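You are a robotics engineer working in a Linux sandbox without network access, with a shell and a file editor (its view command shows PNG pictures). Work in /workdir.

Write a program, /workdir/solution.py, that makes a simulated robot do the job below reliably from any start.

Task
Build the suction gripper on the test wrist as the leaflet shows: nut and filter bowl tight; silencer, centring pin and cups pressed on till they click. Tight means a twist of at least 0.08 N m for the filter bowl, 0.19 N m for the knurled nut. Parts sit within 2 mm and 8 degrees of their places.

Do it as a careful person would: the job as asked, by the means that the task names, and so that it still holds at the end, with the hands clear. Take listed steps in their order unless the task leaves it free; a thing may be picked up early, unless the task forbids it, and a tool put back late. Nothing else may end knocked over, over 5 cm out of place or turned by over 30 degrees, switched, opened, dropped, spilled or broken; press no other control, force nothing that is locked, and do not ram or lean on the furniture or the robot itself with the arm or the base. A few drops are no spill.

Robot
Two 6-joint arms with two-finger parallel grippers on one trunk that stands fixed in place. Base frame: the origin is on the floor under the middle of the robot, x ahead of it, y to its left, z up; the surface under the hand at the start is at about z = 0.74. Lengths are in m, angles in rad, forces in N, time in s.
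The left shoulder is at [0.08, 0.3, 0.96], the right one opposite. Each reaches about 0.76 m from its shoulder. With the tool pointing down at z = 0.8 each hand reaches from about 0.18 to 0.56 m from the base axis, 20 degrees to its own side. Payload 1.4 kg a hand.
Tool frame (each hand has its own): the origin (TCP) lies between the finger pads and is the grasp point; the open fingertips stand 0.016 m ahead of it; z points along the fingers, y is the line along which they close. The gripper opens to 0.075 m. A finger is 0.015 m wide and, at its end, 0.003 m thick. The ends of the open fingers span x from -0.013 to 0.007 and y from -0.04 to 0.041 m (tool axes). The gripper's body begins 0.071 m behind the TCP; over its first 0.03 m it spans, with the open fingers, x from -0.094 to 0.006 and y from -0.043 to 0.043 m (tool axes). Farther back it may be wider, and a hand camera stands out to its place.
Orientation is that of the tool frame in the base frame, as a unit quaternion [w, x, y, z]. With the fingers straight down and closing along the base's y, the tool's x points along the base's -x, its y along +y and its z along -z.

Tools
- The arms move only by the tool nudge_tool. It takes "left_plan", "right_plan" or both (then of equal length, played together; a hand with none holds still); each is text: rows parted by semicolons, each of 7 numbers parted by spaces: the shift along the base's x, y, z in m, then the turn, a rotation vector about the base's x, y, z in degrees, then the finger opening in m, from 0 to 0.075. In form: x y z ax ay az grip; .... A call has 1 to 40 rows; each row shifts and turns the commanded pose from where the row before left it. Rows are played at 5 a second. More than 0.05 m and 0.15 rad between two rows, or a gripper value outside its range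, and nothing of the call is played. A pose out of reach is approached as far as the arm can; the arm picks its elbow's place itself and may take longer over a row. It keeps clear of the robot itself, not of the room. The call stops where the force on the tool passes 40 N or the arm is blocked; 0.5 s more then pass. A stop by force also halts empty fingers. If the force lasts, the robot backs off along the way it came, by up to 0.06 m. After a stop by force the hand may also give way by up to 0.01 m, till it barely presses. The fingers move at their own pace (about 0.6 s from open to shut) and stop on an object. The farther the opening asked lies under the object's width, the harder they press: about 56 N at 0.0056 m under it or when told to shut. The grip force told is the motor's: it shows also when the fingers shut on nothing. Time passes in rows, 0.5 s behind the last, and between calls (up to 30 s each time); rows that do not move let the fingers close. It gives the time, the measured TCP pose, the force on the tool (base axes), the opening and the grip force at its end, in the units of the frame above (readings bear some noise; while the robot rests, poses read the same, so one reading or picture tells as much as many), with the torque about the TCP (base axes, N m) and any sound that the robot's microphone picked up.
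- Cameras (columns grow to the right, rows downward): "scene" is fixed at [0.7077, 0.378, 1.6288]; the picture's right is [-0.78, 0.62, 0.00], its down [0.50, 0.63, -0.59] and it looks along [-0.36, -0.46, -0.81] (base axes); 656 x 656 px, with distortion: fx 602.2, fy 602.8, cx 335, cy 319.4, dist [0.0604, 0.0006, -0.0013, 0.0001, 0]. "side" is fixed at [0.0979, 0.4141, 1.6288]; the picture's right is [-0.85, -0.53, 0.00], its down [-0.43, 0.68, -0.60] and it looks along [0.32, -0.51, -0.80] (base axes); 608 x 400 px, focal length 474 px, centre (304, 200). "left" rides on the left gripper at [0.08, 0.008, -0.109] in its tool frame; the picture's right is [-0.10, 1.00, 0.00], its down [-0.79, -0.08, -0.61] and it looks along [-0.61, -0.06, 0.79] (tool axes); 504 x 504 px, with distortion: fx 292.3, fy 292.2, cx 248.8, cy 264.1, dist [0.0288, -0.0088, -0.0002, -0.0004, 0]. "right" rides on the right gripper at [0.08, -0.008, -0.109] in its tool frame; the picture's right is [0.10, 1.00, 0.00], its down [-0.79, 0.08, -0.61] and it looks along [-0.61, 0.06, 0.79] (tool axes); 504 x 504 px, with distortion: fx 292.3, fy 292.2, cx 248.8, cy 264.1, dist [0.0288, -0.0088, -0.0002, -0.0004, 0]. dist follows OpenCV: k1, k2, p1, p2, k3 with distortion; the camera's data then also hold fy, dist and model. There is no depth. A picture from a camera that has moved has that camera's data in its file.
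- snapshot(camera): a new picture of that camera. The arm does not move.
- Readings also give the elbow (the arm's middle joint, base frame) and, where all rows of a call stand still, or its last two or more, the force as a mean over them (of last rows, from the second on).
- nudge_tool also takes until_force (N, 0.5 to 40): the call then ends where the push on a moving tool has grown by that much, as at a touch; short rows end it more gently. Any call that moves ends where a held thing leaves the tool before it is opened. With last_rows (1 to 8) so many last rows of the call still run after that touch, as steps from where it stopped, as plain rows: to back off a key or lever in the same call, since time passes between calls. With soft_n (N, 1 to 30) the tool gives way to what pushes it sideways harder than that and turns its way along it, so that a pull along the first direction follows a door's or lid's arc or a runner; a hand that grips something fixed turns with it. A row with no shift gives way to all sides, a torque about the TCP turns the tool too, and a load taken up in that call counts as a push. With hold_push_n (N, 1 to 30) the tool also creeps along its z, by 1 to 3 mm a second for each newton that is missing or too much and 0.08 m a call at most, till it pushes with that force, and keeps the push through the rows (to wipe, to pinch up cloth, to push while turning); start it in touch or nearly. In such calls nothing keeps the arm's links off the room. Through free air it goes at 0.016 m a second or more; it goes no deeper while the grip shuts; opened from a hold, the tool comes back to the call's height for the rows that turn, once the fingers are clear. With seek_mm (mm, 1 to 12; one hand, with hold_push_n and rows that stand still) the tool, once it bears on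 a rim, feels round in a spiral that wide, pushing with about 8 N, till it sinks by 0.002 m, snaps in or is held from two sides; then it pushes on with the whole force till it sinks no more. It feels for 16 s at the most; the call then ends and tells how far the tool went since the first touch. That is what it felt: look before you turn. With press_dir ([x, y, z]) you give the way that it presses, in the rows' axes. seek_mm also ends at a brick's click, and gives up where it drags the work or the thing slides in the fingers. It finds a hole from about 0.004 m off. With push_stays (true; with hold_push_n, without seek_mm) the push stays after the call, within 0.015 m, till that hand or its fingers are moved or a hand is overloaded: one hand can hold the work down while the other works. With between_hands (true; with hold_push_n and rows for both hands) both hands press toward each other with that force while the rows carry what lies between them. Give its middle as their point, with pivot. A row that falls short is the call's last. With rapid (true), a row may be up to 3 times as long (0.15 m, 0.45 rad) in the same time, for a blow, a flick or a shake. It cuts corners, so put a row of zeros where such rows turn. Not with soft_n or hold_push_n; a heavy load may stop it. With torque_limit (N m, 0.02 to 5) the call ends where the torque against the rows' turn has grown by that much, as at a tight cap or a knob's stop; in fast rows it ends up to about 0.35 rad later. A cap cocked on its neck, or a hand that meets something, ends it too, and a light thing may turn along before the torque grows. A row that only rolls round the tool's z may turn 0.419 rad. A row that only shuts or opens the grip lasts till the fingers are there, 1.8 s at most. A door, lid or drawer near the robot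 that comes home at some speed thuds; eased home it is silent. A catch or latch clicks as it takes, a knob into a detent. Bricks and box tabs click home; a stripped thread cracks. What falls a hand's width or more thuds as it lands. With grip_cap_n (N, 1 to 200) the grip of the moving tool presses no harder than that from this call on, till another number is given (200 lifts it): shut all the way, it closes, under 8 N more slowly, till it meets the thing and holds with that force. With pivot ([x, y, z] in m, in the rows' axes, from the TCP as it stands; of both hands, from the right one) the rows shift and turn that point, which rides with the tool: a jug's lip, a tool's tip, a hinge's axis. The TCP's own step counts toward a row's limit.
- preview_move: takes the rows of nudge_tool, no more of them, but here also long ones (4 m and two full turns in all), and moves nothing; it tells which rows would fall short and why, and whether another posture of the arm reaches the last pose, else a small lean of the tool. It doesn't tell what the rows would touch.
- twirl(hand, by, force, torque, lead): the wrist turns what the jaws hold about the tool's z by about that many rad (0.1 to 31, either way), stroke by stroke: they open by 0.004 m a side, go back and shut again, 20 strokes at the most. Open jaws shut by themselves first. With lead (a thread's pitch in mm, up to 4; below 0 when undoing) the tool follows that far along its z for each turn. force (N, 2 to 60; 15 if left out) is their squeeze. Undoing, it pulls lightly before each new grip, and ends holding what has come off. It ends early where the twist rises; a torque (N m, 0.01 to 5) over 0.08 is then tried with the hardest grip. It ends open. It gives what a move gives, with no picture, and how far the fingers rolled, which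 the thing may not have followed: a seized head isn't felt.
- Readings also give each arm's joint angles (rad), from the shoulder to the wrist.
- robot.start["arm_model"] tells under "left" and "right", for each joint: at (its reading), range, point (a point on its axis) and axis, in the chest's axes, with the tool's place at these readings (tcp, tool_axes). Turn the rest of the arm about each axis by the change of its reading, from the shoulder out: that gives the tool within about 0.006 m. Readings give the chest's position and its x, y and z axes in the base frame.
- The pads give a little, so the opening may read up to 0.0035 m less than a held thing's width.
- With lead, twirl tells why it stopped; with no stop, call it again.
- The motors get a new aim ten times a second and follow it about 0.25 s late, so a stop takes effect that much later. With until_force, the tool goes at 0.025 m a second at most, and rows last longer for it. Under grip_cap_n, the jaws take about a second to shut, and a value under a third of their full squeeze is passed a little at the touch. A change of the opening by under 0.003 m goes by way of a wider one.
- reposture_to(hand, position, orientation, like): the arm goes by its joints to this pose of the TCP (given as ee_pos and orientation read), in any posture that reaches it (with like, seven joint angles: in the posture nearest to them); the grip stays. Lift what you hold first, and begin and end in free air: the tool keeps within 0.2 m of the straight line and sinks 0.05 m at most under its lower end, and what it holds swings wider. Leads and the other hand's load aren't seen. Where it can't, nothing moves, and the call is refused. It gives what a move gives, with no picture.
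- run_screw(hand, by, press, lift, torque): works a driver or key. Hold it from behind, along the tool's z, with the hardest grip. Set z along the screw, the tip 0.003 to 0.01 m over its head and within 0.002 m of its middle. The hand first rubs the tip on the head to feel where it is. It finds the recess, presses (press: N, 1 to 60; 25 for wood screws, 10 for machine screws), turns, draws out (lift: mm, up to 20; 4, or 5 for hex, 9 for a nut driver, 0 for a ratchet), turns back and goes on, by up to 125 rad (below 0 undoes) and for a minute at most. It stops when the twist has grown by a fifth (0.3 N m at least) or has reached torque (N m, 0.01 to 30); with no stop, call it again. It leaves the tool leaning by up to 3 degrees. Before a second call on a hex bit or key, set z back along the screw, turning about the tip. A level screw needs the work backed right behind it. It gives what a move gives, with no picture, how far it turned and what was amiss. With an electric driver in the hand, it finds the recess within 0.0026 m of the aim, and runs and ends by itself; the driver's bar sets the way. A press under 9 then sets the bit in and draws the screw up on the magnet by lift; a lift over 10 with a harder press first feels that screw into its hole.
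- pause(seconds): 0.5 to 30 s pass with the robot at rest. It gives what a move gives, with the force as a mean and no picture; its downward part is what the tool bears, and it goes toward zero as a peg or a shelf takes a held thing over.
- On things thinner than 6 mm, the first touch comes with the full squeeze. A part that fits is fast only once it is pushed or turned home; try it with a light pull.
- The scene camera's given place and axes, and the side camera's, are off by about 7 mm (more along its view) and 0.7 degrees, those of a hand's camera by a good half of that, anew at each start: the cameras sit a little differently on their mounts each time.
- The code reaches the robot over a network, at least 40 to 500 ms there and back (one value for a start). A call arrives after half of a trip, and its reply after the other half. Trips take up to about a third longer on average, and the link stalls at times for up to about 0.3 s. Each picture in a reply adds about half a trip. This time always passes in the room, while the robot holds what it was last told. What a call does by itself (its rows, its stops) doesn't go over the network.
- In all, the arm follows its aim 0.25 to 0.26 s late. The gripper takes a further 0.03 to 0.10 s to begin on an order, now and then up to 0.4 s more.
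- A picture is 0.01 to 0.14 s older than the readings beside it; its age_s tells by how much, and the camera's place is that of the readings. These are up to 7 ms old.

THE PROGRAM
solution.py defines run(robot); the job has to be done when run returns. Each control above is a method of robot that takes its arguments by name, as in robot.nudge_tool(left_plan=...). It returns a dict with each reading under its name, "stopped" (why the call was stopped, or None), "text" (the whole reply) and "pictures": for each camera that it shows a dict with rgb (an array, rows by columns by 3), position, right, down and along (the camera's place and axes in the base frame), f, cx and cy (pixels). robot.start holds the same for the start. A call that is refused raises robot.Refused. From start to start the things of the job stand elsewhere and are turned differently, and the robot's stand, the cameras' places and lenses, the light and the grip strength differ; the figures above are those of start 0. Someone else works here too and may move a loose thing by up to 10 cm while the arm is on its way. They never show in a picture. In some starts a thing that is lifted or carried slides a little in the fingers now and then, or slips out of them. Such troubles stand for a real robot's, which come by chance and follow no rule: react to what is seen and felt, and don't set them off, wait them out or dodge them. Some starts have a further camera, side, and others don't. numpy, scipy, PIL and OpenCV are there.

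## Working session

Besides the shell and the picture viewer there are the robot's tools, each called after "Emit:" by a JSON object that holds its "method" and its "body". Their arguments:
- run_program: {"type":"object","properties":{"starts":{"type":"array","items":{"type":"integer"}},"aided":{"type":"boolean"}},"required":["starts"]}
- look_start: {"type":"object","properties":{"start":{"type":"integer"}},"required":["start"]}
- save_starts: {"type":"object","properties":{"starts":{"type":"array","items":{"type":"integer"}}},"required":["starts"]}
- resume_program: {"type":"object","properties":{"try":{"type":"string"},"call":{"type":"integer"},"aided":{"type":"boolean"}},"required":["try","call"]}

Start 0 reads:
time: 0.0
left_ee_pos: [0.3971, 0.2978, 0.8838]
left_orientation: [0.003, 0.008, 1.0, -0.004]
left_force: [-0.2, -0.7, 0.2]
left_wrist_torque: [0.0, 0.01, 0.0]
left_opening: 0.075
left_finger_force: 0.0
left_joint angles: [0.005, 0.463, 0.0, 1.637, 1.037, 1.564, -0.01]
left_elbow: [0.1975, 0.2997, 1.194]
right_ee_pos: [0.3972, -0.3, 0.8838]
right_orientation: [0.003, -0.01, 1.0, -0.005]
right_force: [-0.5, 0.5, 0.7]
right_wrist_torque: [-0.02, 0.03, 0.03]
right_opening: 0.0752
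right_finger_force: 0.2
right_joint angles: [0.007, 0.464, 0.0, 1.635, 1.037, 1.581, -0.012]
right_elbow: [0.1975, -0.3009, 1.1974]
chest position: [-0.0001, -0.0, 0.96]
chest axes: [[1.0, 0.0, 0.0], [0.0, 1.0, 0.0], [0.0, 0.0, 1.0]]
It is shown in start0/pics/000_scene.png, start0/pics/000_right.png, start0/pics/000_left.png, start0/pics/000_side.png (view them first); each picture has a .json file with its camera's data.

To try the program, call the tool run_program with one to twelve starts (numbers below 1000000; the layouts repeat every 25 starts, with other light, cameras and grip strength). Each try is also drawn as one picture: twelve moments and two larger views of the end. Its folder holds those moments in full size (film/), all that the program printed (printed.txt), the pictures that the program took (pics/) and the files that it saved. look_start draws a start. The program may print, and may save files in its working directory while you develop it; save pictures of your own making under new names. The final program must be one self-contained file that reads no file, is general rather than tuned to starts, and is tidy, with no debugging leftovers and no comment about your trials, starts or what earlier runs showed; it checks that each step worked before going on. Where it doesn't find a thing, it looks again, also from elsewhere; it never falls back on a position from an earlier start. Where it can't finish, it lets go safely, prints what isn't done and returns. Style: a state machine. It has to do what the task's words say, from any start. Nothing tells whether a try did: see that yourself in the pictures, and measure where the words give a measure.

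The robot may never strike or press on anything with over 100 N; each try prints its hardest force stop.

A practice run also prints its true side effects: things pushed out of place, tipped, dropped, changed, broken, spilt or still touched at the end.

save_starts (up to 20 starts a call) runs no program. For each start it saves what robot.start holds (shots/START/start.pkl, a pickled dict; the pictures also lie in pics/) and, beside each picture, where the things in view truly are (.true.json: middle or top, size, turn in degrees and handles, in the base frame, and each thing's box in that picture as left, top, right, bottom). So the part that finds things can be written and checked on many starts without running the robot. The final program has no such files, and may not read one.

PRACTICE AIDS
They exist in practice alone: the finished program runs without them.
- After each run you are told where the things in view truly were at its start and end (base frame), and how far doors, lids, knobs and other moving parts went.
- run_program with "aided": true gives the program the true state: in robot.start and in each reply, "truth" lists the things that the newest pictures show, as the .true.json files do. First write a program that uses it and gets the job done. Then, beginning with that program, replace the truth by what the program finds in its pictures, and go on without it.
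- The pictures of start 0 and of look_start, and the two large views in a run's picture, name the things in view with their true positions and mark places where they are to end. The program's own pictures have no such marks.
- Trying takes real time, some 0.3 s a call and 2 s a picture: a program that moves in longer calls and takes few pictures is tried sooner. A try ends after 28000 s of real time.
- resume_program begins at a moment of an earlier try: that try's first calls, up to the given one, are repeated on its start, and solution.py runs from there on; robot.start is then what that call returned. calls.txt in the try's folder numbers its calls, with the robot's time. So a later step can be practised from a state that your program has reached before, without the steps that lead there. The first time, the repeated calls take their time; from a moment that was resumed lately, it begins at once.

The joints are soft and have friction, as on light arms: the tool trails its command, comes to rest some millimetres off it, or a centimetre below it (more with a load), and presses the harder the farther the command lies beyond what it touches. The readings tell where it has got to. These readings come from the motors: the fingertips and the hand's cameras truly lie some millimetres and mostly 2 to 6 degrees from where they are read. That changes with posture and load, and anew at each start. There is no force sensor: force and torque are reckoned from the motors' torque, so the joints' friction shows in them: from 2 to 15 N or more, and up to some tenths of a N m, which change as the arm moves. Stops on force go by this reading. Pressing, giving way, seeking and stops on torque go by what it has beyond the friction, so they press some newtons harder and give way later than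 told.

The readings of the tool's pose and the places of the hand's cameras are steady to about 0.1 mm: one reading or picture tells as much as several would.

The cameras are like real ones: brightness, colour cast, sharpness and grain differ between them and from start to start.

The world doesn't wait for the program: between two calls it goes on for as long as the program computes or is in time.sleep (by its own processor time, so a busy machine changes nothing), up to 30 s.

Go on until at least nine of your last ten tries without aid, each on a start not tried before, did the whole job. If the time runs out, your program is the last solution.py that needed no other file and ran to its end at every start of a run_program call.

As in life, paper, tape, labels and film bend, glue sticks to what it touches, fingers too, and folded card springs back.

```bash
cd /workdir; ls -laR . | head -50; for f in start0/pics/*.json; do echo $f; cat $f; echo; done; nproc; free -g; python3 -c "import cv2, numpy, scipy, sys; print(cv2.__version__, numpy.__version__, scipy.__version__, sys.version)"
```

```text
.:
total 16
drwxr-xr-x  4 agent agent 4096 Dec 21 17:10 .
drwxr-xr-x 22 root  root  4096 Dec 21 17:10 ..
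drwxr-xr-x  2 agent agent 4096 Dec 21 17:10 pics
drwxr-xr-x  3 agent agent 4096 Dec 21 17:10 start0

./pics:
total 8
drwxr-xr-x 2 agent agent 4096 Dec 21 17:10 .
drwxr-xr-x 4 agent agent 4096 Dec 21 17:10 ..

./start0:
total 12
drwxr-xr-x 3 agent agent 4096 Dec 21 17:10 .
drwxr-xr-x 4 agent agent 4096 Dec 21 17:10 ..
drwxr-xr-x 2 agent agent 4096 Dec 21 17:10 pics

./start0/pics:
total 1604
drwxr-xr-x 2 agent agent   4096 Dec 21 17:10 .
drwxr-xr-x 3 agent agent   4096 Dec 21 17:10 ..
-rw-r--r-- 1 agent agent    279 Jan  1  1970 000_left.json
-rw-r--r-- 1 agent agent 307514 Jan  1  1970 000_left.png
-rw-r--r-- 1 agent agent    280 Jan  1  1970 000_right.json
-rw-r--r-- 1 agent agent 306954 Jan  1  1970 000_right.png
-rw-r--r-- 1 agent agent    273 Jan  1  1970 000_scene.json
-rw-r--r-- 1 agent agent 625675 Jan  1  1970 000_scene.png
-rw-r--r-- 1 agent agent    197 Jan  1  1970 000_side.json
-rw-r--r-- 1 agent agent 369101 Jan  1  1970 000_side.png
start0/pics/000_left.json
{"position": [0.3174, 0.3082, 0.9924], "right": [0.1121, 0.9937, -0.0082], "down": [0.7828, -0.0833, 0.6166], "along": [0.612, -0.0756, -0.7873], "f": 292.3, "cx": 248.8, "cy": 264.1, "fy": 292.2, "dist": [0.0288, -0.0088, -0.0002, -0.0004, 0], "model": "radial", "age_s": 0.045}
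start0/pics/000_right.json
{"position": [0.3165, -0.3083, 0.9933], "right": [-0.1168, 0.9931, -0.0127], "down": [0.7824, 0.0999, 0.6147], "along": [0.6118, 0.0619, -0.7886], "f": 292.3, "cx": 248.8, "cy": 264.1, "fy": 292.2, "dist": [0.0288, -0.0088, -0.0002, -0.0004, 0], "model": "radial", "age_s": 0.026}
start0/pics/000_scene.json
{"position": [0.7077, 0.378, 1.6288], "right": [-0.7834, 0.6216, 0.0], "down": [0.5035, 0.6345, -0.5865], "along": [-0.3645, -0.4594, -0.81], "f": 602.2, "cx": 335.0, "cy": 319.4, "fy": 602.8, "dist": [0.0604, 0.0006, -0.0013, 0.0001, 0], "model": "radial", "age_s": 0.031}
start0/pics/000_side.json
{"position": [0.0979, 0.4141, 1.6288], "right": [-0.8468, -0.5318, 0.0], "down": [-0.4263, 0.6788, -0.598], "along": [0.318, -0.5064, -0.8015], "f": 473.7, "cx": 304.0, "cy": 200.0, "age_s": 0.053}
2
               total        used        free      shared  buff/cache   available
Mem:               3           0           3           0           0           3
Swap:              0           0           0
4.12.0 2.3.5 1.16.1 3.13.15 (main, Aug  5 2026, 12:25:43) [GCC 15.3.0]
```

View /workdir/start0/pics/000_scene.png

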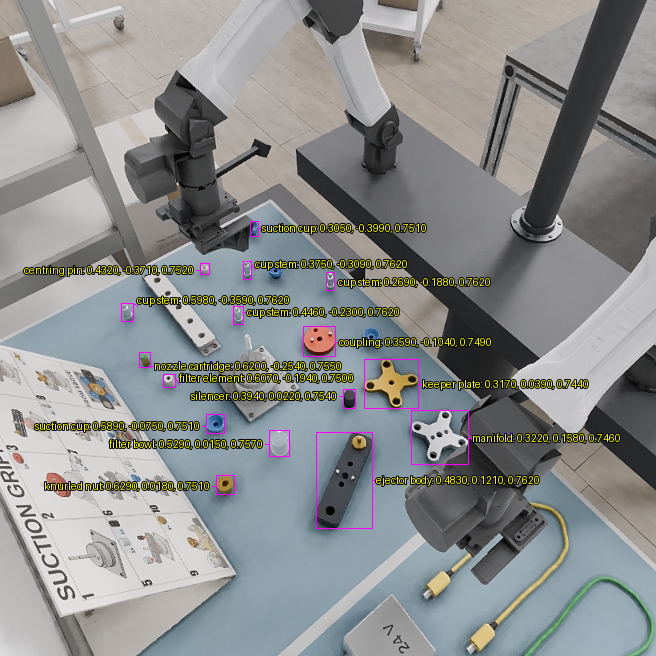

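View /workdir/start0/pics/000_right.png

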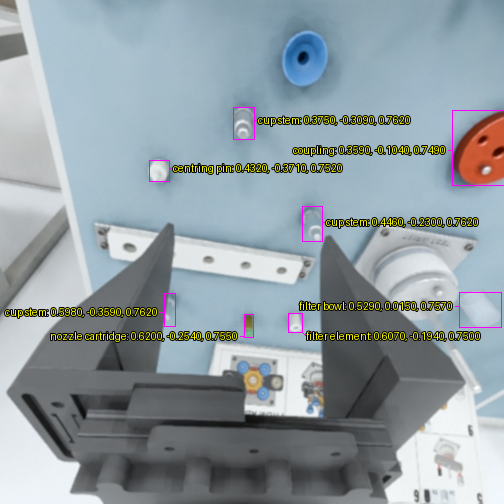

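View /workdir/start0/pics/000_left.png

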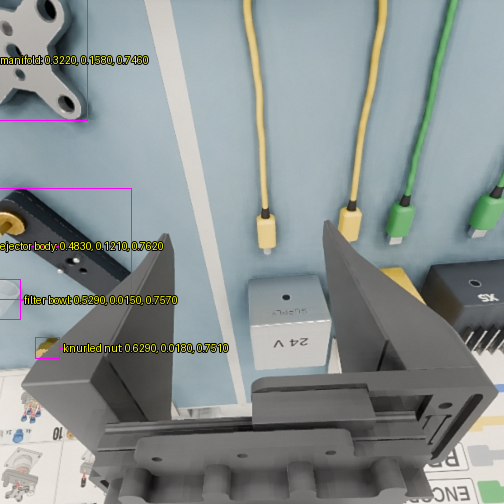

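View /workdir/start0/pics/000_side.png

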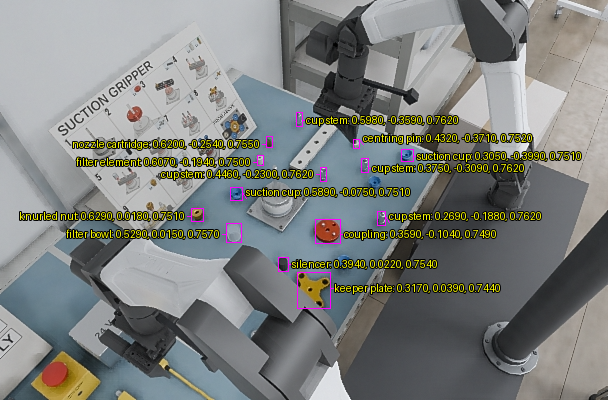

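Emit:
{"method": "save_starts", "body": {"starts": [0,1,2,3,4,5,6,7,8,9,10,11,12,13,14,15,16,17,18,19]}}

```text
shots/0: start.pkl, pics/000_scene.true.json, pics/000_right.true.json, pics/000_left.true.json, pics/000_side.true.json
shots/1: start.pkl, pics/000_scene.true.json, pics/000_right.true.json, pics/000_left.true.json, pics/000_side.true.json
shots/2: start.pkl, pics/000_scene.true.json, pics/000_right.true.json, pics/000_left.true.json, pics/000_side.true.json
shots/3: start.pkl, pics/000_scene.true.json, pics/000_right.true.json, pics/000_left.true.json, pics/000_side.true.json
shots/4: start.pkl, pics/000_scene.true.json, pics/000_right.true.json, pics/000_left.true.json, pics/000_side.true.json
shots/5: start.pkl, pics/000_scene.true.json, pics/000_right.true.json, pics/000_left.true.json, pics/000_side.true.json
shots/6: start.pkl, pics/000_scene.true.json, pics/000_right.true.json, pics/000_left.true.json, pics/000_side.true.json
shots/7: start.pkl, pics/000_scene.true.json, pics/000_right.true.json, pics/000_left.true.json, pics/000_side.true.json
shots/8: start.pkl, pics/000_scene.true.json, pics/000_right.true.json, pics/000_left.true.json, pics/000_side.true.json
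shots/9: start.pkl, pics/000_scene.true.json, pics/000_right.true.json, pics/000_left.true.json, pics/000_side.true.json
shots/10: start.pkl, pics/000_scene.true.json, pics/000_right.true.json, pics/000_left.true.json, pics/000_side.true.json
shots/11: start.pkl, pics/000_scene.true.json, pics/000_right.true.json, pics/000_left.true.json, pics/000_side.true.json
shots/12: start.pkl, pics/000_scene.true.json, pics/000_right.true.json, pics/000_left.true.json, pics/000_side.true.json
shots/13: start.pkl, pics/000_scene.true.json, pics/000_right.true.json, pics/000_left.true.json, pics/000_side.true.json
shots/14: start.pkl, pics/000_scene.true.json, pics/000_right.true.json, pics/000_left.true.json, pics/000_side.true.json
shots/15: start.pkl, pics/000_scene.true.json, pics/000_right.true.json, pics/000_left.true.json, pics/000_side.true.json
shots/16: start.pkl, pics/000_scene.true.json, pics/000_right.true.json, pics/000_left.true.json, pics/000_side.true.json
shots/17: start.pkl, pics/000_scene.true.json, pics/000_right.true.json, pics/000_left.true.json, pics/000_side.true.json
shots/18: start.pkl, pics/000_scene.true.json, pics/000_right.true.json, pics/000_left.true.json, pics/000_side.true.json
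shots/19: start.pkl, pics/000_scene.true.json, pics/000_right.true.json, pics/000_left.true.json, pics/000_side.true.json
```

Emit:
{"method": "look_start", "body": {"start": 1}}

```text
time: 0.0
left_ee_pos: [0.3962, 0.3017, 0.8841]
left_orientation: [0.001, 0.007, 1.0, 0.006]
left_force: [0.4, 0.4, 0.3]
left_wrist_torque: [-0.03, -0.01, 0.02]
left_opening: 0.0753
left_finger_force: 0.1
left_joint angles: [0.003, 0.463, 0.0, 1.637, 1.038, 1.583, -0.012]
left_elbow: [0.1977, 0.2977, 1.1956]
right_ee_pos: [0.1882, -0.6265, 0.8796]
right_orientation: [-0.004, 0.004, 1.0, 0.004]
right_force: [0.4, -0.9, -0.4]
right_wrist_torque: [0.0, -0.03, 0.0]
right_opening: 0.0753
right_finger_force: 0.0
right_joint angles: [-1.084, 0.44, 0.0, 1.691, 1.021, 1.576, -1.075]
right_elbow: [0.12, -0.4172, 1.2007]
chest position: [-0.0, 0.0001, 0.96]
chest axes: [[1.0, 0.0, 0.0], [0.0, 1.0, 0.0], [0.0, 0.0, 1.0]]
pictures: runs/002_start1/pics/000_scene.png, runs/002_start1/pics/000_right.png, runs/002_start1/pics/000_left.png, runs/002_start1/pics/000_side.png
```

Emit:
{"method": "save_starts", "body": {"starts": [20,21,22,23,24,25,26,27,28,29,30,31,32,33,34,35,36,37,38,39]}}

```text
shots/20: start.pkl, pics/000_scene.true.json, pics/000_right.true.json, pics/000_left.true.json, pics/000_side.true.json
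shots/21: start.pkl, pics/000_scene.true.json, pics/000_right.true.json, pics/000_left.true.json, pics/000_side.true.json
shots/22: start.pkl, pics/000_scene.true.json, pics/000_right.true.json, pics/000_left.true.json, pics/000_side.true.json
shots/23: start.pkl, pics/000_scene.true.json, pics/000_right.true.json, pics/000_left.true.json, pics/000_side.true.json
shots/24: start.pkl, pics/000_scene.true.json, pics/000_right.true.json, pics/000_left.true.json, pics/000_side.true.json
shots/25: start.pkl, pics/000_scene.true.json, pics/000_right.true.json, pics/000_left.true.json, pics/000_side.true.json
shots/26: start.pkl, pics/000_scene.true.json, pics/000_right.true.json, pics/000_left.true.json, pics/000_side.true.json
shots/27: start.pkl, pics/000_scene.true.json, pics/000_right.true.json, pics/000_left.true.json, pics/000_side.true.json
shots/28: start.pkl, pics/000_scene.true.json, pics/000_right.true.json, pics/000_left.true.json, pics/000_side.true.json
shots/29: start.pkl, pics/000_scene.true.json, pics/000_right.true.json, pics/000_left.true.json, pics/000_side.true.json
shots/30: start.pkl, pics/000_scene.true.json, pics/000_right.true.json, pics/000_left.true.json, pics/000_side.true.json
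shots/31: start.pkl, pics/000_scene.true.json, pics/000_right.true.json, pics/000_left.true.json, pics/000_side.true.json
shots/32: start.pkl, pics/000_scene.true.json, pics/000_right.true.json, pics/000_left.true.json, pics/000_side.true.json
shots/33: start.pkl, pics/000_scene.true.json, pics/000_right.true.json, pics/000_left.true.json, pics/000_side.true.json
shots/34: start.pkl, pics/000_scene.true.json, pics/000_right.true.json, pics/000_left.true.json, pics/000_side.true.json
shots/35: start.pkl, pics/000_scene.true.json, pics/000_right.true.json, pics/000_left.true.json, pics/000_side.true.json
shots/36: start.pkl, pics/000_scene.true.json, pics/000_right.true.json, pics/000_left.true.json, pics/000_side.true.json
shots/37: start.pkl, pics/000_scene.true.json, pics/000_right.true.json, pics/000_left.true.json, pics/000_side.true.json
shots/38: start.pkl, pics/000_scene.true.json, pics/000_right.true.json, pics/000_left.true.json, pics/000_side.true.json
shots/39: start.pkl, pics/000_scene.true.json, pics/000_right.true.json, pics/000_left.true.json, pics/000_side.true.json
```

```bash
cd /workdir; ls -R shots/0; cat shots/0/pics/000_scene.true.json; echo; python3 -c "
import pickle
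d=pickle.load(open('shots/0/start.pkl','rb'))
for k,v in d.items():
    if k=='pictures':
        for c,p in v.items(): print(c,{a:(b if a!='rgb' else b.shape) for a,b in p.items()})
    else: print(k,':',v)
"
```

```text
shots/0:
pics
start.pkl

shots/0/pics:
000_left.json
000_left.png
000_left.true.json
000_right.json
000_right.png
000_right.true.json
000_scene.json
000_scene.png
000_scene.true.json
000_side.json
000_side.png
000_side.true.json
{"time_s": 0.0, "things": [{"name": "coupling", "centre": [0.359, -0.104, 0.749], "size": [0.056, 0.056, 0.019], "yaw": -17.0, "tilt": 0, "foot_top_z": [0.74, 0.759], "box": [303, 326, 335, 356]}, {"name": "ejector body", "centre": [0.483, 0.121, 0.762], "size": [0.144, 0.036, 0.044], "yaw": 28.0, "tilt": 0, "foot_top_z": [0.74, 0.784], "box": [316, 432, 372, 528]}, {"name": "nozzle cartridge", "centre": [0.62, -0.254, 0.755], "size": [0.012, 0.012, 0.03], "yaw": 34.0, "tilt": 0, "foot_top_z": [0.74, 0.77], "box": [139, 352, 150, 367]}, {"name": "filter element", "centre": [0.607, -0.194, 0.75], "size": [0.015, 0.015, 0.02], "yaw": 73.0, "tilt": 0, "foot_top_z": [0.74, 0.76], "box": [163, 374, 175, 387]}, {"name": "manifold", "centre": [0.322, 0.158, 0.746], "size": [0.071, 0.071, 0.012], "yaw": -104.0, "tilt": 0, "foot_top_z": [0.74, 0.752], "box": [411, 410, 468, 464]}, {"name": "keeper plate", "centre": [0.317, 0.039, 0.744], "size": [0.071, 0.071, 0.008], "yaw": 16.0, "tilt": 0, "foot_top_z": [0.74, 0.748], "box": [364, 359, 418, 408]}, {"name": "cup stem", "centre": [0.446, -0.23, 0.762], "size": [0.016, 0.016, 0.045], "yaw": 52.0, "tilt": 0, "foot_top_z": [0.74, 0.785], "box": [233, 306, 243, 324]}, {"name": "cup stem", "centre": [0.269, -0.188, 0.762], "size": [0.016, 0.016, 0.045], "yaw": -63.0, "tilt": 0, "foot_top_z":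 [0.74, 0.785], "box": [326, 272, 334, 290]}, {"name": "cup stem", "centre": [0.375, -0.309, 0.762], "size": [0.016, 0.016, 0.045], "yaw": -76.0, "tilt": 0, "foot_top_z": [0.74, 0.785], "box": [243, 261, 251, 279]}, {"name": "cup stem", "centre": [0.598, -0.359, 0.762], "size": [0.016, 0.016, 0.045], "yaw": -78.0, "tilt": 0, "foot_top_z": [0.74, 0.785], "box": [121, 303, 133, 321]}, {"name": "silencer", "centre": [0.394, 0.022, 0.754], "size": [0.02, 0.02, 0.028], "yaw": -41.0, "tilt": 0, "foot_top_z": [0.74, 0.768], "box": [343, 389, 355, 408]}, {"name": "filter bowl", "centre": [0.529, 0.015, 0.757], "size": [0.029, 0.029, 0.033], "yaw": -60.0, "tilt": 0, "foot_top_z": [0.74, 0.773], "box": [269, 430, 289, 456]}, {"name": "knurled nut", "centre": [0.629, 0.018, 0.751], "size": [0.025, 0.025, 0.022], "yaw": -9.0, "tilt": 0, "foot_top_z": [0.74, 0.762], "box": [216, 475, 234, 494]}, {"name": "centring pin", "centre": [0.432, -0.371, 0.752], "size": [0.015, 0.015, 0.024], "yaw": 14.0, "tilt": 0, "foot_top_z": [0.74, 0.764], "box": [200, 263, 209, 274]}, {"name": "suction cup", "centre": [0.305, -0.399, 0.751], "size": [0.028, 0.028, 0.022], "yaw": -151.0, "tilt": 0, "foot_top_z": [0.74, 0.762], "box": [250, 221, 258, 236]}, {"name": "suction cup", "centre": [0.589, -0.075, 0.751], "size": [0.028, 0.028, 0.022], "yaw": -111.0, "tilt": 0, "foot_top_z": [0.74, 0.762], "box": [206, 414, 224, 433]}]}
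stopped : None
text : time: 0.0
left_ee_pos: [0.3971, 0.2978, 0.8838]
left_orientation: [0.003, 0.008, 1.0, -0.004]
left_force: [-0.2, -0.7, 0.2]
left_wrist_torque: [0.0, 0.01, 0.0]
left_opening: 0.075
left_finger_force: 0.0
left_joint angles: [0.005, 0.463, 0.0, 1.637, 1.037, 1.564, -0.01]
left_elbow: [0.1975, 0.2997, 1.194]
right_ee_pos: [0.3972, -0.3, 0.8838]
right_orientation: [0.003, -0.01, 1.0, -0.005]
right_force: [-0.5, 0.5, 0.7]
right_wrist_torque: [-0.02, 0.03, 0.03]
right_opening: 0.0752
right_finger_force: 0.2
right_joint angles: [0.007, 0.464, 0.0, 1.635, 1.037, 1.581, -0.012]
right_elbow: [0.1975, -0.3009, 1.1974]
chest position: [-0.0001, -0.0, 0.96]
chest axes: [[1.0, 0.0, 0.0], [0.0, 1.0, 0.0], [0.0, 0.0, 1.0]]
time : 0.0
left_ee_pos : [0.3971, 0.2978, 0.8838]
left_orientation : [0.003, 0.008, 1.0, -0.004]
left_force : [-0.2, -0.7, 0.2]
left_wrist_torque : [0.0, 0.01, 0.0]
left_opening : 0.075
left_finger_force : 0.0
left_joint angles : [0.005, 0.463, 0.0, 1.637, 1.037, 1.564, -0.01]
left_elbow : [0.1975, 0.2997, 1.194]
right_ee_pos : [0.3972, -0.3, 0.8838]
right_orientation : [0.003, -0.01, 1.0, -0.005]
right_force : [-0.5, 0.5, 0.7]
right_wrist_torque : [-0.02, 0.03, 0.03]
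right_opening : 0.0752
right_finger_force : 0.2
right_joint angles : [0.007, 0.464, 0.0, 1.635, 1.037, 1.581, -0.012]
right_elbow : [0.1975, -0.3009, 1.1974]
chest position : [-0.0001, -0.0, 0.96]
chest axes : [[1.0, 0.0, 0.0], [0.0, 1.0, 0.0], [0.0, 0.0, 1.0]]
scene {'position': array([0.7077, 0.378 , 1.6288]), 'right': array([-0.7834,  0.6216,  0.    ]), 'down': array([ 0.5035,  0.6345, -0.5865]), 'along': array([-0.3645, -0.4594, -0.81  ]), 'f': 602.2, 'cx': 335.0, 'cy': 319.4, 'fy': 602.8, 'dist': array([ 0.0604,  0.0006, -0.0013,  0.0001,  0.    ]), 'model': 'radial', 'age_s': 0.031, 'rgb': (656, 656, 3)}
right {'position': array([ 0.3165, -0.3083,  0.9933]), 'right': array([-0.1168,  0.9931, -0.0127]), 'down': array([0.7824, 0.0999, 0.6147]), 'along': array([ 0.6118,  0.0619, -0.7886]), 'f': 292.3, 'cx': 248.8, 'cy': 264.1, 'fy': 292.2, 'dist': array([ 0.0288, -0.0088, -0.0002, -0.0004,  0.    ]), 'model': 'radial', 'age_s': 0.026, 'rgb': (504, 504, 3)}
left {'position': array([0.3174, 0.3082, 0.9924]), 'right': array([ 0.1121,  0.9937, -0.0082]), 'down': array([ 0.7828, -0.0833,  0.6166]), 'along': array([ 0.612 , -0.0756, -0.7873]), 'f': 292.3, 'cx': 248.8, 'cy': 264.1, 'fy': 292.2, 'dist': array([ 0.0288, -0.0088, -0.0002, -0.0004,  0.    ]), 'model': 'radial', 'age_s': 0.045, 'rgb': (504, 504, 3)}
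side {'position': array([0.0979, 0.4141, 1.6288]), 'right': array([-0.8468, -0.5318,  0.    ]), 'down': array([-0.4263,  0.6788, -0.598 ]), 'along': array([ 0.318 , -0.5064, -0.8015]), 'f': 473.7, 'cx': 304.0, 'cy': 200.0, 'age_s': 0.053, 'rgb': (400, 608, 3)}
arm_model : {'left': {'at': [0.00436, 0.46304, 0.0, 1.63642, 1.0362, 1.56364, -0.01047], 'range': [[-2.58309, 3.01942], [-1.53589, 2.05949], [0.0, 0.0], [0.03491, 3.05433], [-1.53589, 1.53589], [0.03491, 3.10669], [-2.05949, 2.05949]], 'point': [[0.06, 0.3, -0.0409], [0.08, 0.2999, 0.0], [0.08, 0.2999, 0.0], [0.1979, 0.2994, 0.2362], [0.4397, 0.2983, 0.1644], [0.4797, 0.2982, 0.0907], [0.4404, 0.2981, 0.0551]], 'axis': [[0.0, 0.0, -1.0], [0.0044, 1.0, 0.0], [0.0, 0.0, 0.0], [0.0044, 1.0, 0.0], [0.0044, 1.0, 0.0], [1.0, -0.0044, 0.0059], [-0.0059, 0.0072, 1.0]], 'slides': [False, False, False, False, False, False, False], 'tcp': [0.3972, 0.2978, -0.0761], 'tool_axes': [[-0.9999, 0.0149, -0.006], [0.0149, 0.9999, -0.0071], [0.0059, -0.0072, -1.0]]}, 'right': {'at': [0.00663, 0.46373, 0.0, 1.6359, 1.03585, 1.58144, -0.01274], 'range': [[-2.58309, 3.01942], [-1.53589, 2.05949], [0.0, 0.0], [0.03491, 3.05433], [-1.53589, 1.53589], [0.03491, 3.10669], [-2.05949, 2.05949]], 'point': [[0.06, -0.3, -0.0409], [0.08, -0.2998, 0.0], [0.08, -0.2998, 0.0], [0.1981, -0.2991, 0.2361], [0.4399, -0.2975, 0.1643], [0.4798, -0.2972, 0.0906], [0.4405, -0.2979, 0.055]], 'axis': [[0.0, 0.0, 1.0], [-0.0066, 1.0, 0.0], [0.0, 0.0, 0.0], [-0.0066, 1.0, 0.0], [-0.0066, 1.0, 0.0], [-1.0, -0.0066, -0.0061], [0.0061, -0.0107, -0.9999]], 'slides': [False, False, False, False, False, False, False], 'tcp': [0.3974, -0.3001, -0.0762], 'tool_axes': [[-0.9998, -0.0193, -0.0059], [-0.0192, 0.9998, -0.0108], [0.0061, -0.0107, -0.9999]]}}
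```

View /workdir/runs/002_start1/pics/000_scene.png

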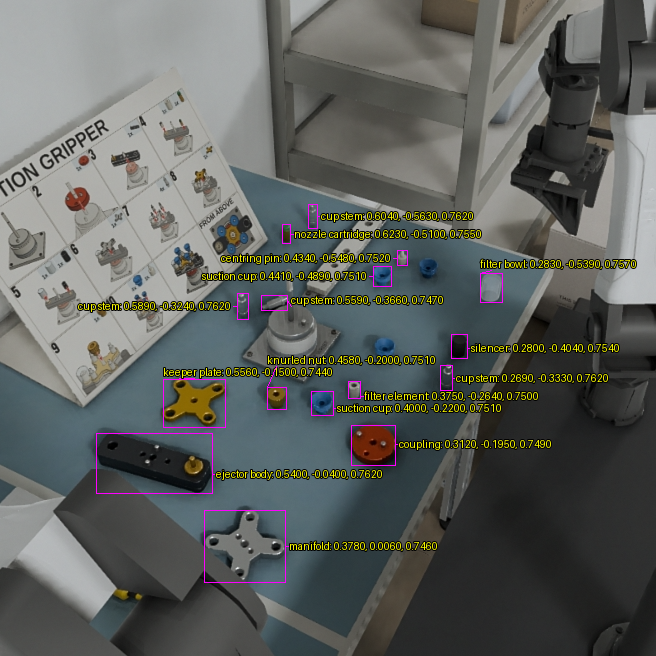

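```bash
cd /workdir; cat > survey.py <<'E'
import json,glob,pickle,numpy as np
for s in range(40):
    d=pickle.load(open(f'shots/{s}/start.pkl','rb'))
    things={}
    for f in glob.glob(f'shots/{s}/pics/*.true.json'):
        for t in json.load(open(f))['things']:
            things[(t['name'],tuple(t['centre']))]=t
    print('==',s,'L',d['left_ee_pos'],'R',d['right_ee_pos'],list(d['pictures']),'scene',d['pictures']['scene']['position'],d['pictures']['scene']['f'],len(things))
    if s<25:
      for k in sorted(things):
        t=things[k]
        if t['tilt']!=0 or t['name'] not in ('coupling','ejector body','nozzle cartridge','filter element','manifold','keeper plate','cup stem','silencer','filter bowl','knurled nut','centring pin','suction cup'): print('   ',{a:b for a,b in t.items() if a!='box'})
E
python3 survey.py
```

```text
== 0 L [0.3971, 0.2978, 0.8838] R [0.3972, -0.3, 0.8838] ['scene', 'right', 'left', 'side'] scene [0.7077 0.378  1.6288] 602.2 16
== 1 L [0.3962, 0.3017, 0.8841] R [0.1882, -0.6265, 0.8796] ['scene', 'right', 'left', 'side'] scene [0.0308 0.4262 1.6285] 866.0 16
    {'name': 'cup stem', 'centre': [0.559, -0.366, 0.747], 'size': [0.016, 0.016, 0.045], 'yaw': 142.0, 'tilt': 95, 'foot_top_z': [0.734, 0.76]}
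== 2 L [0.3974, 0.3002, 0.884] R [0.3972, -0.3048, 0.884] ['scene', 'right', 'left', 'side'] scene [-0.038   0.3665  1.6277] 749.1 16
== 3 L [0.3978, 0.2991, 0.8841] R [0.3975, -0.299, 0.8838] ['scene', 'right', 'left', 'side'] scene [0.6114 0.6897 1.5079] 766.6 16
== 4 L [0.3989, 0.3024, 0.8854] R [0.3973, -0.3022, 0.8838] ['scene', 'right', 'left', 'side'] scene [ 0.6035 -0.4222  1.6795] 763.9 16
== 5 L [0.3978, 0.3046, 0.8841] R [0.3973, -0.3043, 0.8839] ['scene', 'right', 'left', 'side'] scene [0.6985 0.6001 1.409 ] 680.9 16
== 6 L [0.3974, 0.3046, 0.8862] R [0.398, -0.3047, 0.8844] ['scene', 'right', 'left', 'side'] scene [0.6737 0.4065 1.714 ] 815.0 16
== 7 L [0.3969, 0.3005, 0.8838] R [0.3977, -0.3042, 0.8843] ['scene', 'right', 'left', 'side'] scene [0.6249 1.1149 2.0544] 885.3 16
    {'name': 'cup stem', 'centre': [0.523, -0.118, 0.751], 'size': [0.016, 0.016, 0.045], 'yaw': 11.0, 'tilt': 73, 'foot_top_z': [0.734, 0.768]}
== 8 L [0.3977, 0.3013, 0.8838] R [0.397, -0.2996, 0.8843] ['scene', 'right', 'left', 'side'] scene [-0.0891  0.4683  1.5428] 723.1 16
== 9 L [0.3973, 0.3029, 0.8881] R [0.1871, -0.6255, 0.8808] ['scene', 'right', 'left', 'side'] scene [-0.1636  0.5283  1.5189] 751.4 16
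== 10 L [0.3977, 0.3015, 0.8841] R [0.2278, -0.6116, 0.8804] ['scene', 'right', 'left', 'side'] scene [-0.1119  0.4182  1.5979] 873.7 16
== 11 L [0.3973, 0.2991, 0.8836] R [0.3977, -0.3049, 0.8845] ['scene', 'right', 'left', 'side'] scene [0.0096 0.2822 1.6692] 640.6 16
== 12 L [0.3976, 0.3026, 0.884] R [0.3975, -0.3006, 0.8842] ['scene', 'right', 'left', 'side'] scene [ 0.1365 -0.7489  1.4417] 628.2 16
== 13 L [0.3969, 0.3004, 0.8843] R [0.3972, -0.3036, 0.8839] ['scene', 'right', 'left', 'side'] scene [-0.4128 -1.1959  1.8015] 885.3 16
== 14 L [0.3972, 0.3004, 0.8836] R [0.3973, -0.2994, 0.8841] ['scene', 'right', 'left', 'side'] scene [ 0.771  -0.5777  1.5899] 664.4 16
== 15 L [0.3975, 0.2994, 0.8838] R [0.3974, -0.3047, 0.8844] ['scene', 'right', 'left', 'side'] scene [ 0.1263 -0.7441  1.4809] 722.8 16
== 16 L [0.3971, 0.3011, 0.8842] R [0.3974, -0.2972, 0.8842] ['scene', 'right', 'left', 'side'] scene [ 0.631  -0.4258  1.6579] 674.0 16
== 17 L [0.3972, 0.2998, 0.884] R [0.3973, -0.3007, 0.8844] ['scene', 'right', 'left', 'side'] scene [0.5869 0.6272 1.5517] 763.6 16
== 18 L [0.3981, 0.2998, 0.8844] R [0.3966, -0.3004, 0.884] ['scene', 'right', 'left', 'side'] scene [0.7572 0.8093 1.8636] 748.1 16
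== 19 L [0.3972, 0.2967, 0.8874] R [0.1877, -0.629, 0.8829] ['scene', 'right', 'left', 'side'] scene [-0.3356  0.5939  1.7557] 885.3 16
== 20 L [0.3952, 0.3013, 0.8896] R [0.3973, -0.2999, 0.8842] ['scene', 'right', 'left', 'side'] scene [0.754  0.4943 1.5898] 686.1 16
    {'name': 'cup stem', 'centre': [0.526, -0.324, 0.766], 'size': [0.016, 0.016, 0.045], 'yaw': -6.0, 'tilt': 1, 'foot_top_z': [0.744, 0.789]}
== 21 L [0.397, 0.2959, 0.8838] R [0.3973, -0.3017, 0.8838] ['scene', 'right', 'left', 'side'] scene [-0.0911  0.4663  1.5077] 787.4 16
== 22 L [0.3976, 0.3044, 0.8847] R [0.3975, -0.3002, 0.8836] ['scene', 'right', 'left', 'side'] scene [0.654  0.4949 1.6019] 750.5 16
== 23 L [0.3969, 0.2978, 0.8846] R [0.3977, -0.3003, 0.8836] ['scene', 'right', 'left', 'side'] scene [0.7267 0.6058 1.6171] 620.4 16
== 24 L [0.3979, 0.3002, 0.8846] R [0.2189, -0.6177, 0.8845] ['scene', 'right', 'left', 'side'] scene [ 0.7737 -0.8924  1.5183] 655.5 16
== 25 L [0.3973, 0.3, 0.884] R [0.3971, -0.3044, 0.884] ['scene', 'right', 'left', 'side'] scene [0.704  0.3922 1.6232] 601.9 16
== 26 L [0.3965, 0.3019, 0.884] R [0.1881, -0.6263, 0.8796] ['scene', 'right', 'left', 'side'] scene [-0.0725  0.485   1.503 ] 696.7 16
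== 27 L [0.3976, 0.3005, 0.8841] R [0.3971, -0.3046, 0.8841] ['scene', 'right', 'left', 'side'] scene [0.0779 0.371  1.6802] 658.6 16
== 28 L [0.3976, 0.3043, 0.8837] R [0.3973, -0.2995, 0.8837] ['scene', 'right', 'left', 'side'] scene [-0.1803 -1.0061  1.6816] 762.3 16
== 29 L [0.3991, 0.3016, 0.8849] R [0.3974, -0.3004, 0.8836] ['scene', 'right', 'left', 'side'] scene [-0.1482 -0.3766  1.574 ] 852.6 16
== 30 L [0.3977, 0.3002, 0.8843] R [0.3973, -0.3043, 0.8839] ['scene', 'right', 'left', 'side'] scene [0.0735 0.3699 1.6779] 822.7 16
== 31 L [0.3976, 0.3016, 0.8864] R [0.3981, -0.3048, 0.8845] ['scene', 'right', 'left', 'side'] scene [0.7695 0.4692 1.6188] 786.9 16
== 32 L [0.397, 0.3013, 0.8838] R [0.3981, -0.3002, 0.8842] ['scene', 'right', 'left', 'side'] scene [0.7654 0.4418 1.5541] 672.3 16
== 33 L [0.3977, 0.3013, 0.8841] R [0.3971, -0.2996, 0.884] ['scene', 'right', 'left', 'side'] scene [-0.1067  0.4372  1.558 ] 756.5 16
== 34 L [0.3972, 0.3001, 0.888] R [0.1871, -0.6254, 0.8806] ['scene', 'right', 'left', 'side'] scene [-0.0703  0.4937  1.6197] 744.0 16
== 35 L [0.3976, 0.2996, 0.8841] R [0.2279, -0.6114, 0.8802] ['scene', 'right', 'left', 'side'] scene [0.0649 0.4221 1.6866] 784.9 16
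== 36 L [0.3974, 0.302, 0.8838] R [0.398, -0.299, 0.8843] ['scene', 'right', 'left', 'side'] scene [0.7265 0.3399 1.643 ] 696.5 16
== 37 L [0.3973, 0.2995, 0.884] R [0.3977, -0.3036, 0.8843] ['scene', 'right', 'left', 'side'] scene [0.7524 0.4999 1.6294] 629.7 16
== 38 L [0.3968, 0.3016, 0.884] R [0.3973, -0.3038, 0.8838] ['scene', 'right', 'left', 'side'] scene [0.7558 0.603  1.6045] 591.9 16
== 39 L [0.3971, 0.2993, 0.8835] R [0.3971, -0.3047, 0.884] ['scene', 'right', 'left', 'side'] scene [0.7374 0.4852 1.5977] 766.4 16
```

```bash
cd /workdir; cat > util.py <<'E'
import cv2, numpy as np
def montage(files, cols, out, scale=1.0, labels=None):
    ims=[cv2.imread(f) if isinstance(f,str) else f for f in files]
    ims=[cv2.resize(i,None,fx=scale,fy=scale,interpolation=cv2.INTER_CUBIC if scale>1 else cv2.INTER_AREA) for i in ims]
    h=max(i.shape[0] for i in ims); w=max(i.shape[1] for i in ims)
    rows=(len(ims)+cols-1)//cols
    M=np.zeros((rows*h,cols*w,3),np.uint8)
    for k,i in enumerate(ims):
        r,c=divmod(k,cols); M[r*h:r*h+i.shape[0],c*w:c*w+i.shape[1]]=i
        if labels: cv2.putText(M,str(labels[k]),(c*w+3,r*h+14),0,0.5,(0,0,255),1)
    cv2.imwrite(out,M)
E
mkdir -p v; python3 -c "
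from util import *
montage([f'shots/{s}/pics/000_scene.png' for s in range(1,7)],3,'v/m1.png',labels=list(range(1,7)))
"
```

```text
(no output)
```

View /workdir/v/m1.png

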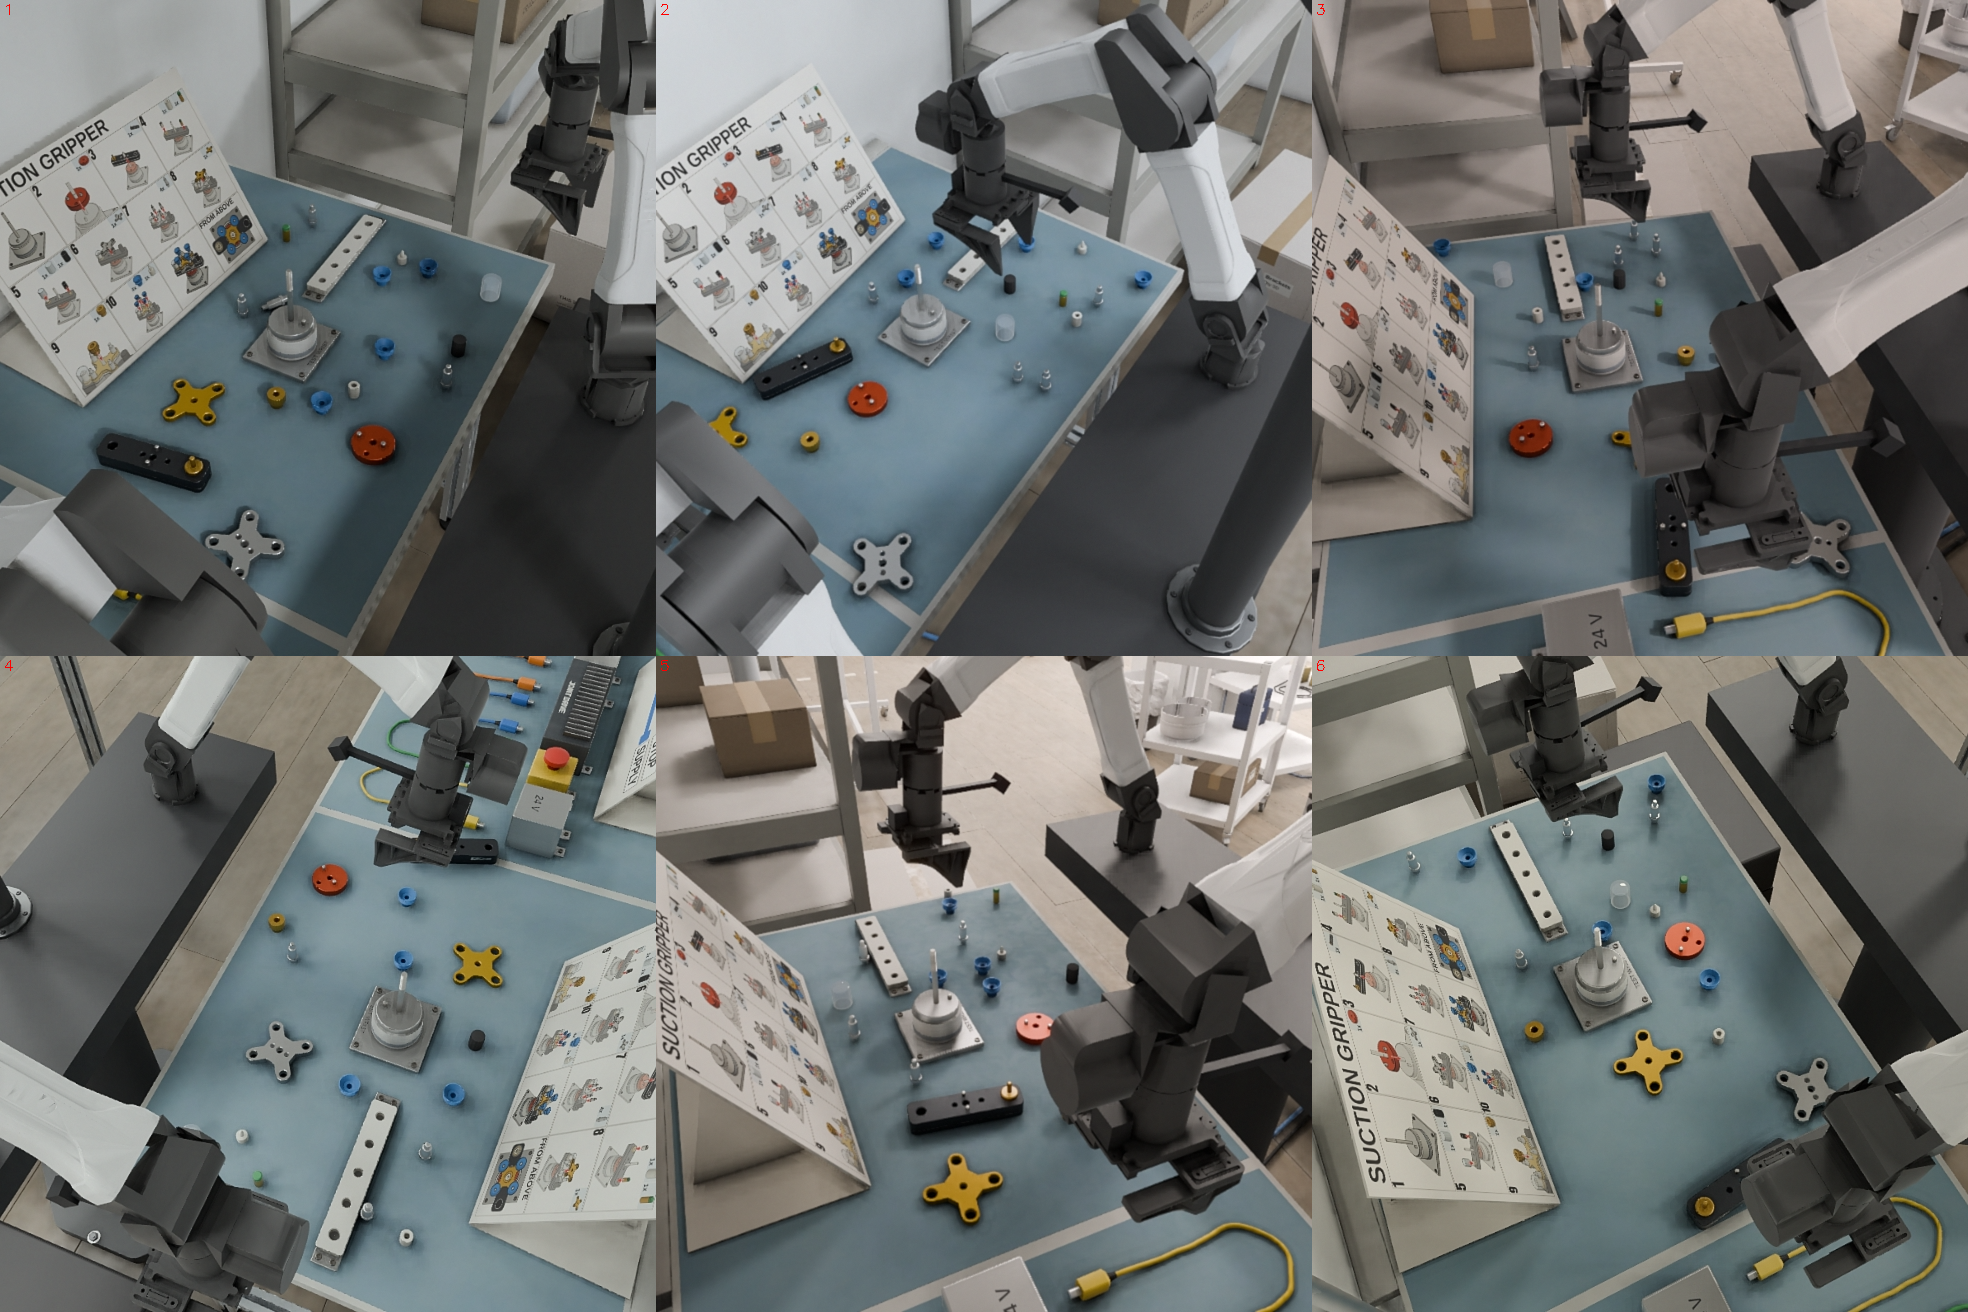

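```bash
cd /workdir; cat > geo.py <<'E'
import numpy as np, cv2, json, pickle
def ray(p,uv):
    K=np.array([[p['f'],0,p['cx']],[0,p.get('fy',p['f']),p['cy']],[0,0,1.]])
    d=np.array(p.get('dist',[0,0,0,0,0]),float)
    n=cv2.undistortPoints(np.array(uv,float).reshape(-1,1,2),K,d).reshape(-1,2)
    R=np.array([p['right'],p['down'],p['along']],float)
    v=np.c_[n,np.ones(len(n))]@R
    return v/np.linalg.norm(v,axis=1,keepdims=True)
def onz(p,uv,z):
    v=ray(p,uv); o=np.array(p['position'],float)
    return o+v*((z-o[2])/v[:,2])[:,None]
def proj(p,X):
    X=np.atleast_2d(np.array(X,float)); R=np.array([p['right'],p['down'],p['along']],float)
    c=(X-np.array(p['position']))@R.T
    x=c[:,0]/c[:,2]; y=c[:,1]/c[:,2]; d=p.get('dist',[0,0,0,0,0]); r2=x*x+y*y
    k=1+d[0]*r2+d[1]*r2*r2+d[4]*r2**3
    xd=x*k+2*d[2]*x*y+d[3]*(r2+2*x*x); yd=y*k+d[2]*(r2+2*y*y)+2*d[3]*x*y
    return np.c_[p['f']*xd+p['cx'],p.get('fy',p['f'])*yd+p['cy']]
def tri(ps,uvs):
    A=np.zeros((3,3));b=np.zeros(3)
    for p,uv in zip(ps,uvs):
        v=ray(p,[uv])[0]; M=np.eye(3)-np.outer(v,v); A+=M;b+=M@np.array(p['position'])
    return np.linalg.solve(A,b)
def topdown(p,x0,x1,y0,y1,res,z=0.74):
    xs=np.arange(x1,x0,-res); ys=np.arange(y1,y0,-res)
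    X,Y=np.meshgrid(xs,ys,indexing='ij')
    uv=proj(p,np.c_[X.ravel(),Y.ravel(),np.full(X.size,z)]).astype(np.float32).reshape(X.shape+(2,))
    return cv2.remap(p['rgb'],uv[...,0],uv[...,1],cv2.INTER_CUBIC)
E
python3 -c "
from geo import *
from util import *
d=pickle.load(open('shots/0/start.pkl','rb'))
S=d['pictures']['side'];C=d['pictures']['scene']
print(onz(S,[[140,243],[258,138]],0.74)); print(onz(C,[[232,580],[58,380]],0.74))
print(tri([S,C],[[47,136],[60,614]]))
print(onz(C,[[255,390]],0.75), onz(S,[[277,208]],0.75))
ims=[]
for s in range(25):
    d=pickle.load(open(f'shots/{s}/start.pkl','rb'))
    ims.append(topdown(d['pictures']['scene'],0.15,0.8,-0.75,0.45,0.0025)[...,::-1])
montage(ims,4,'v/m2.png',labels=list(range(25)))
"
```

```text
[[ 0.69246036  0.14337602  0.74      ]
 [ 0.65832507 -0.2539491   0.74      ]]
[[ 0.69367927  0.1323472   0.74      ]
 [ 0.7501277  -0.31653476  0.74      ]]
[0.8389857  0.13246461 0.99162182]
[[ 0.50596668 -0.08973011  0.75      ]] [[ 0.48669737 -0.08899574  0.75      ]]
```

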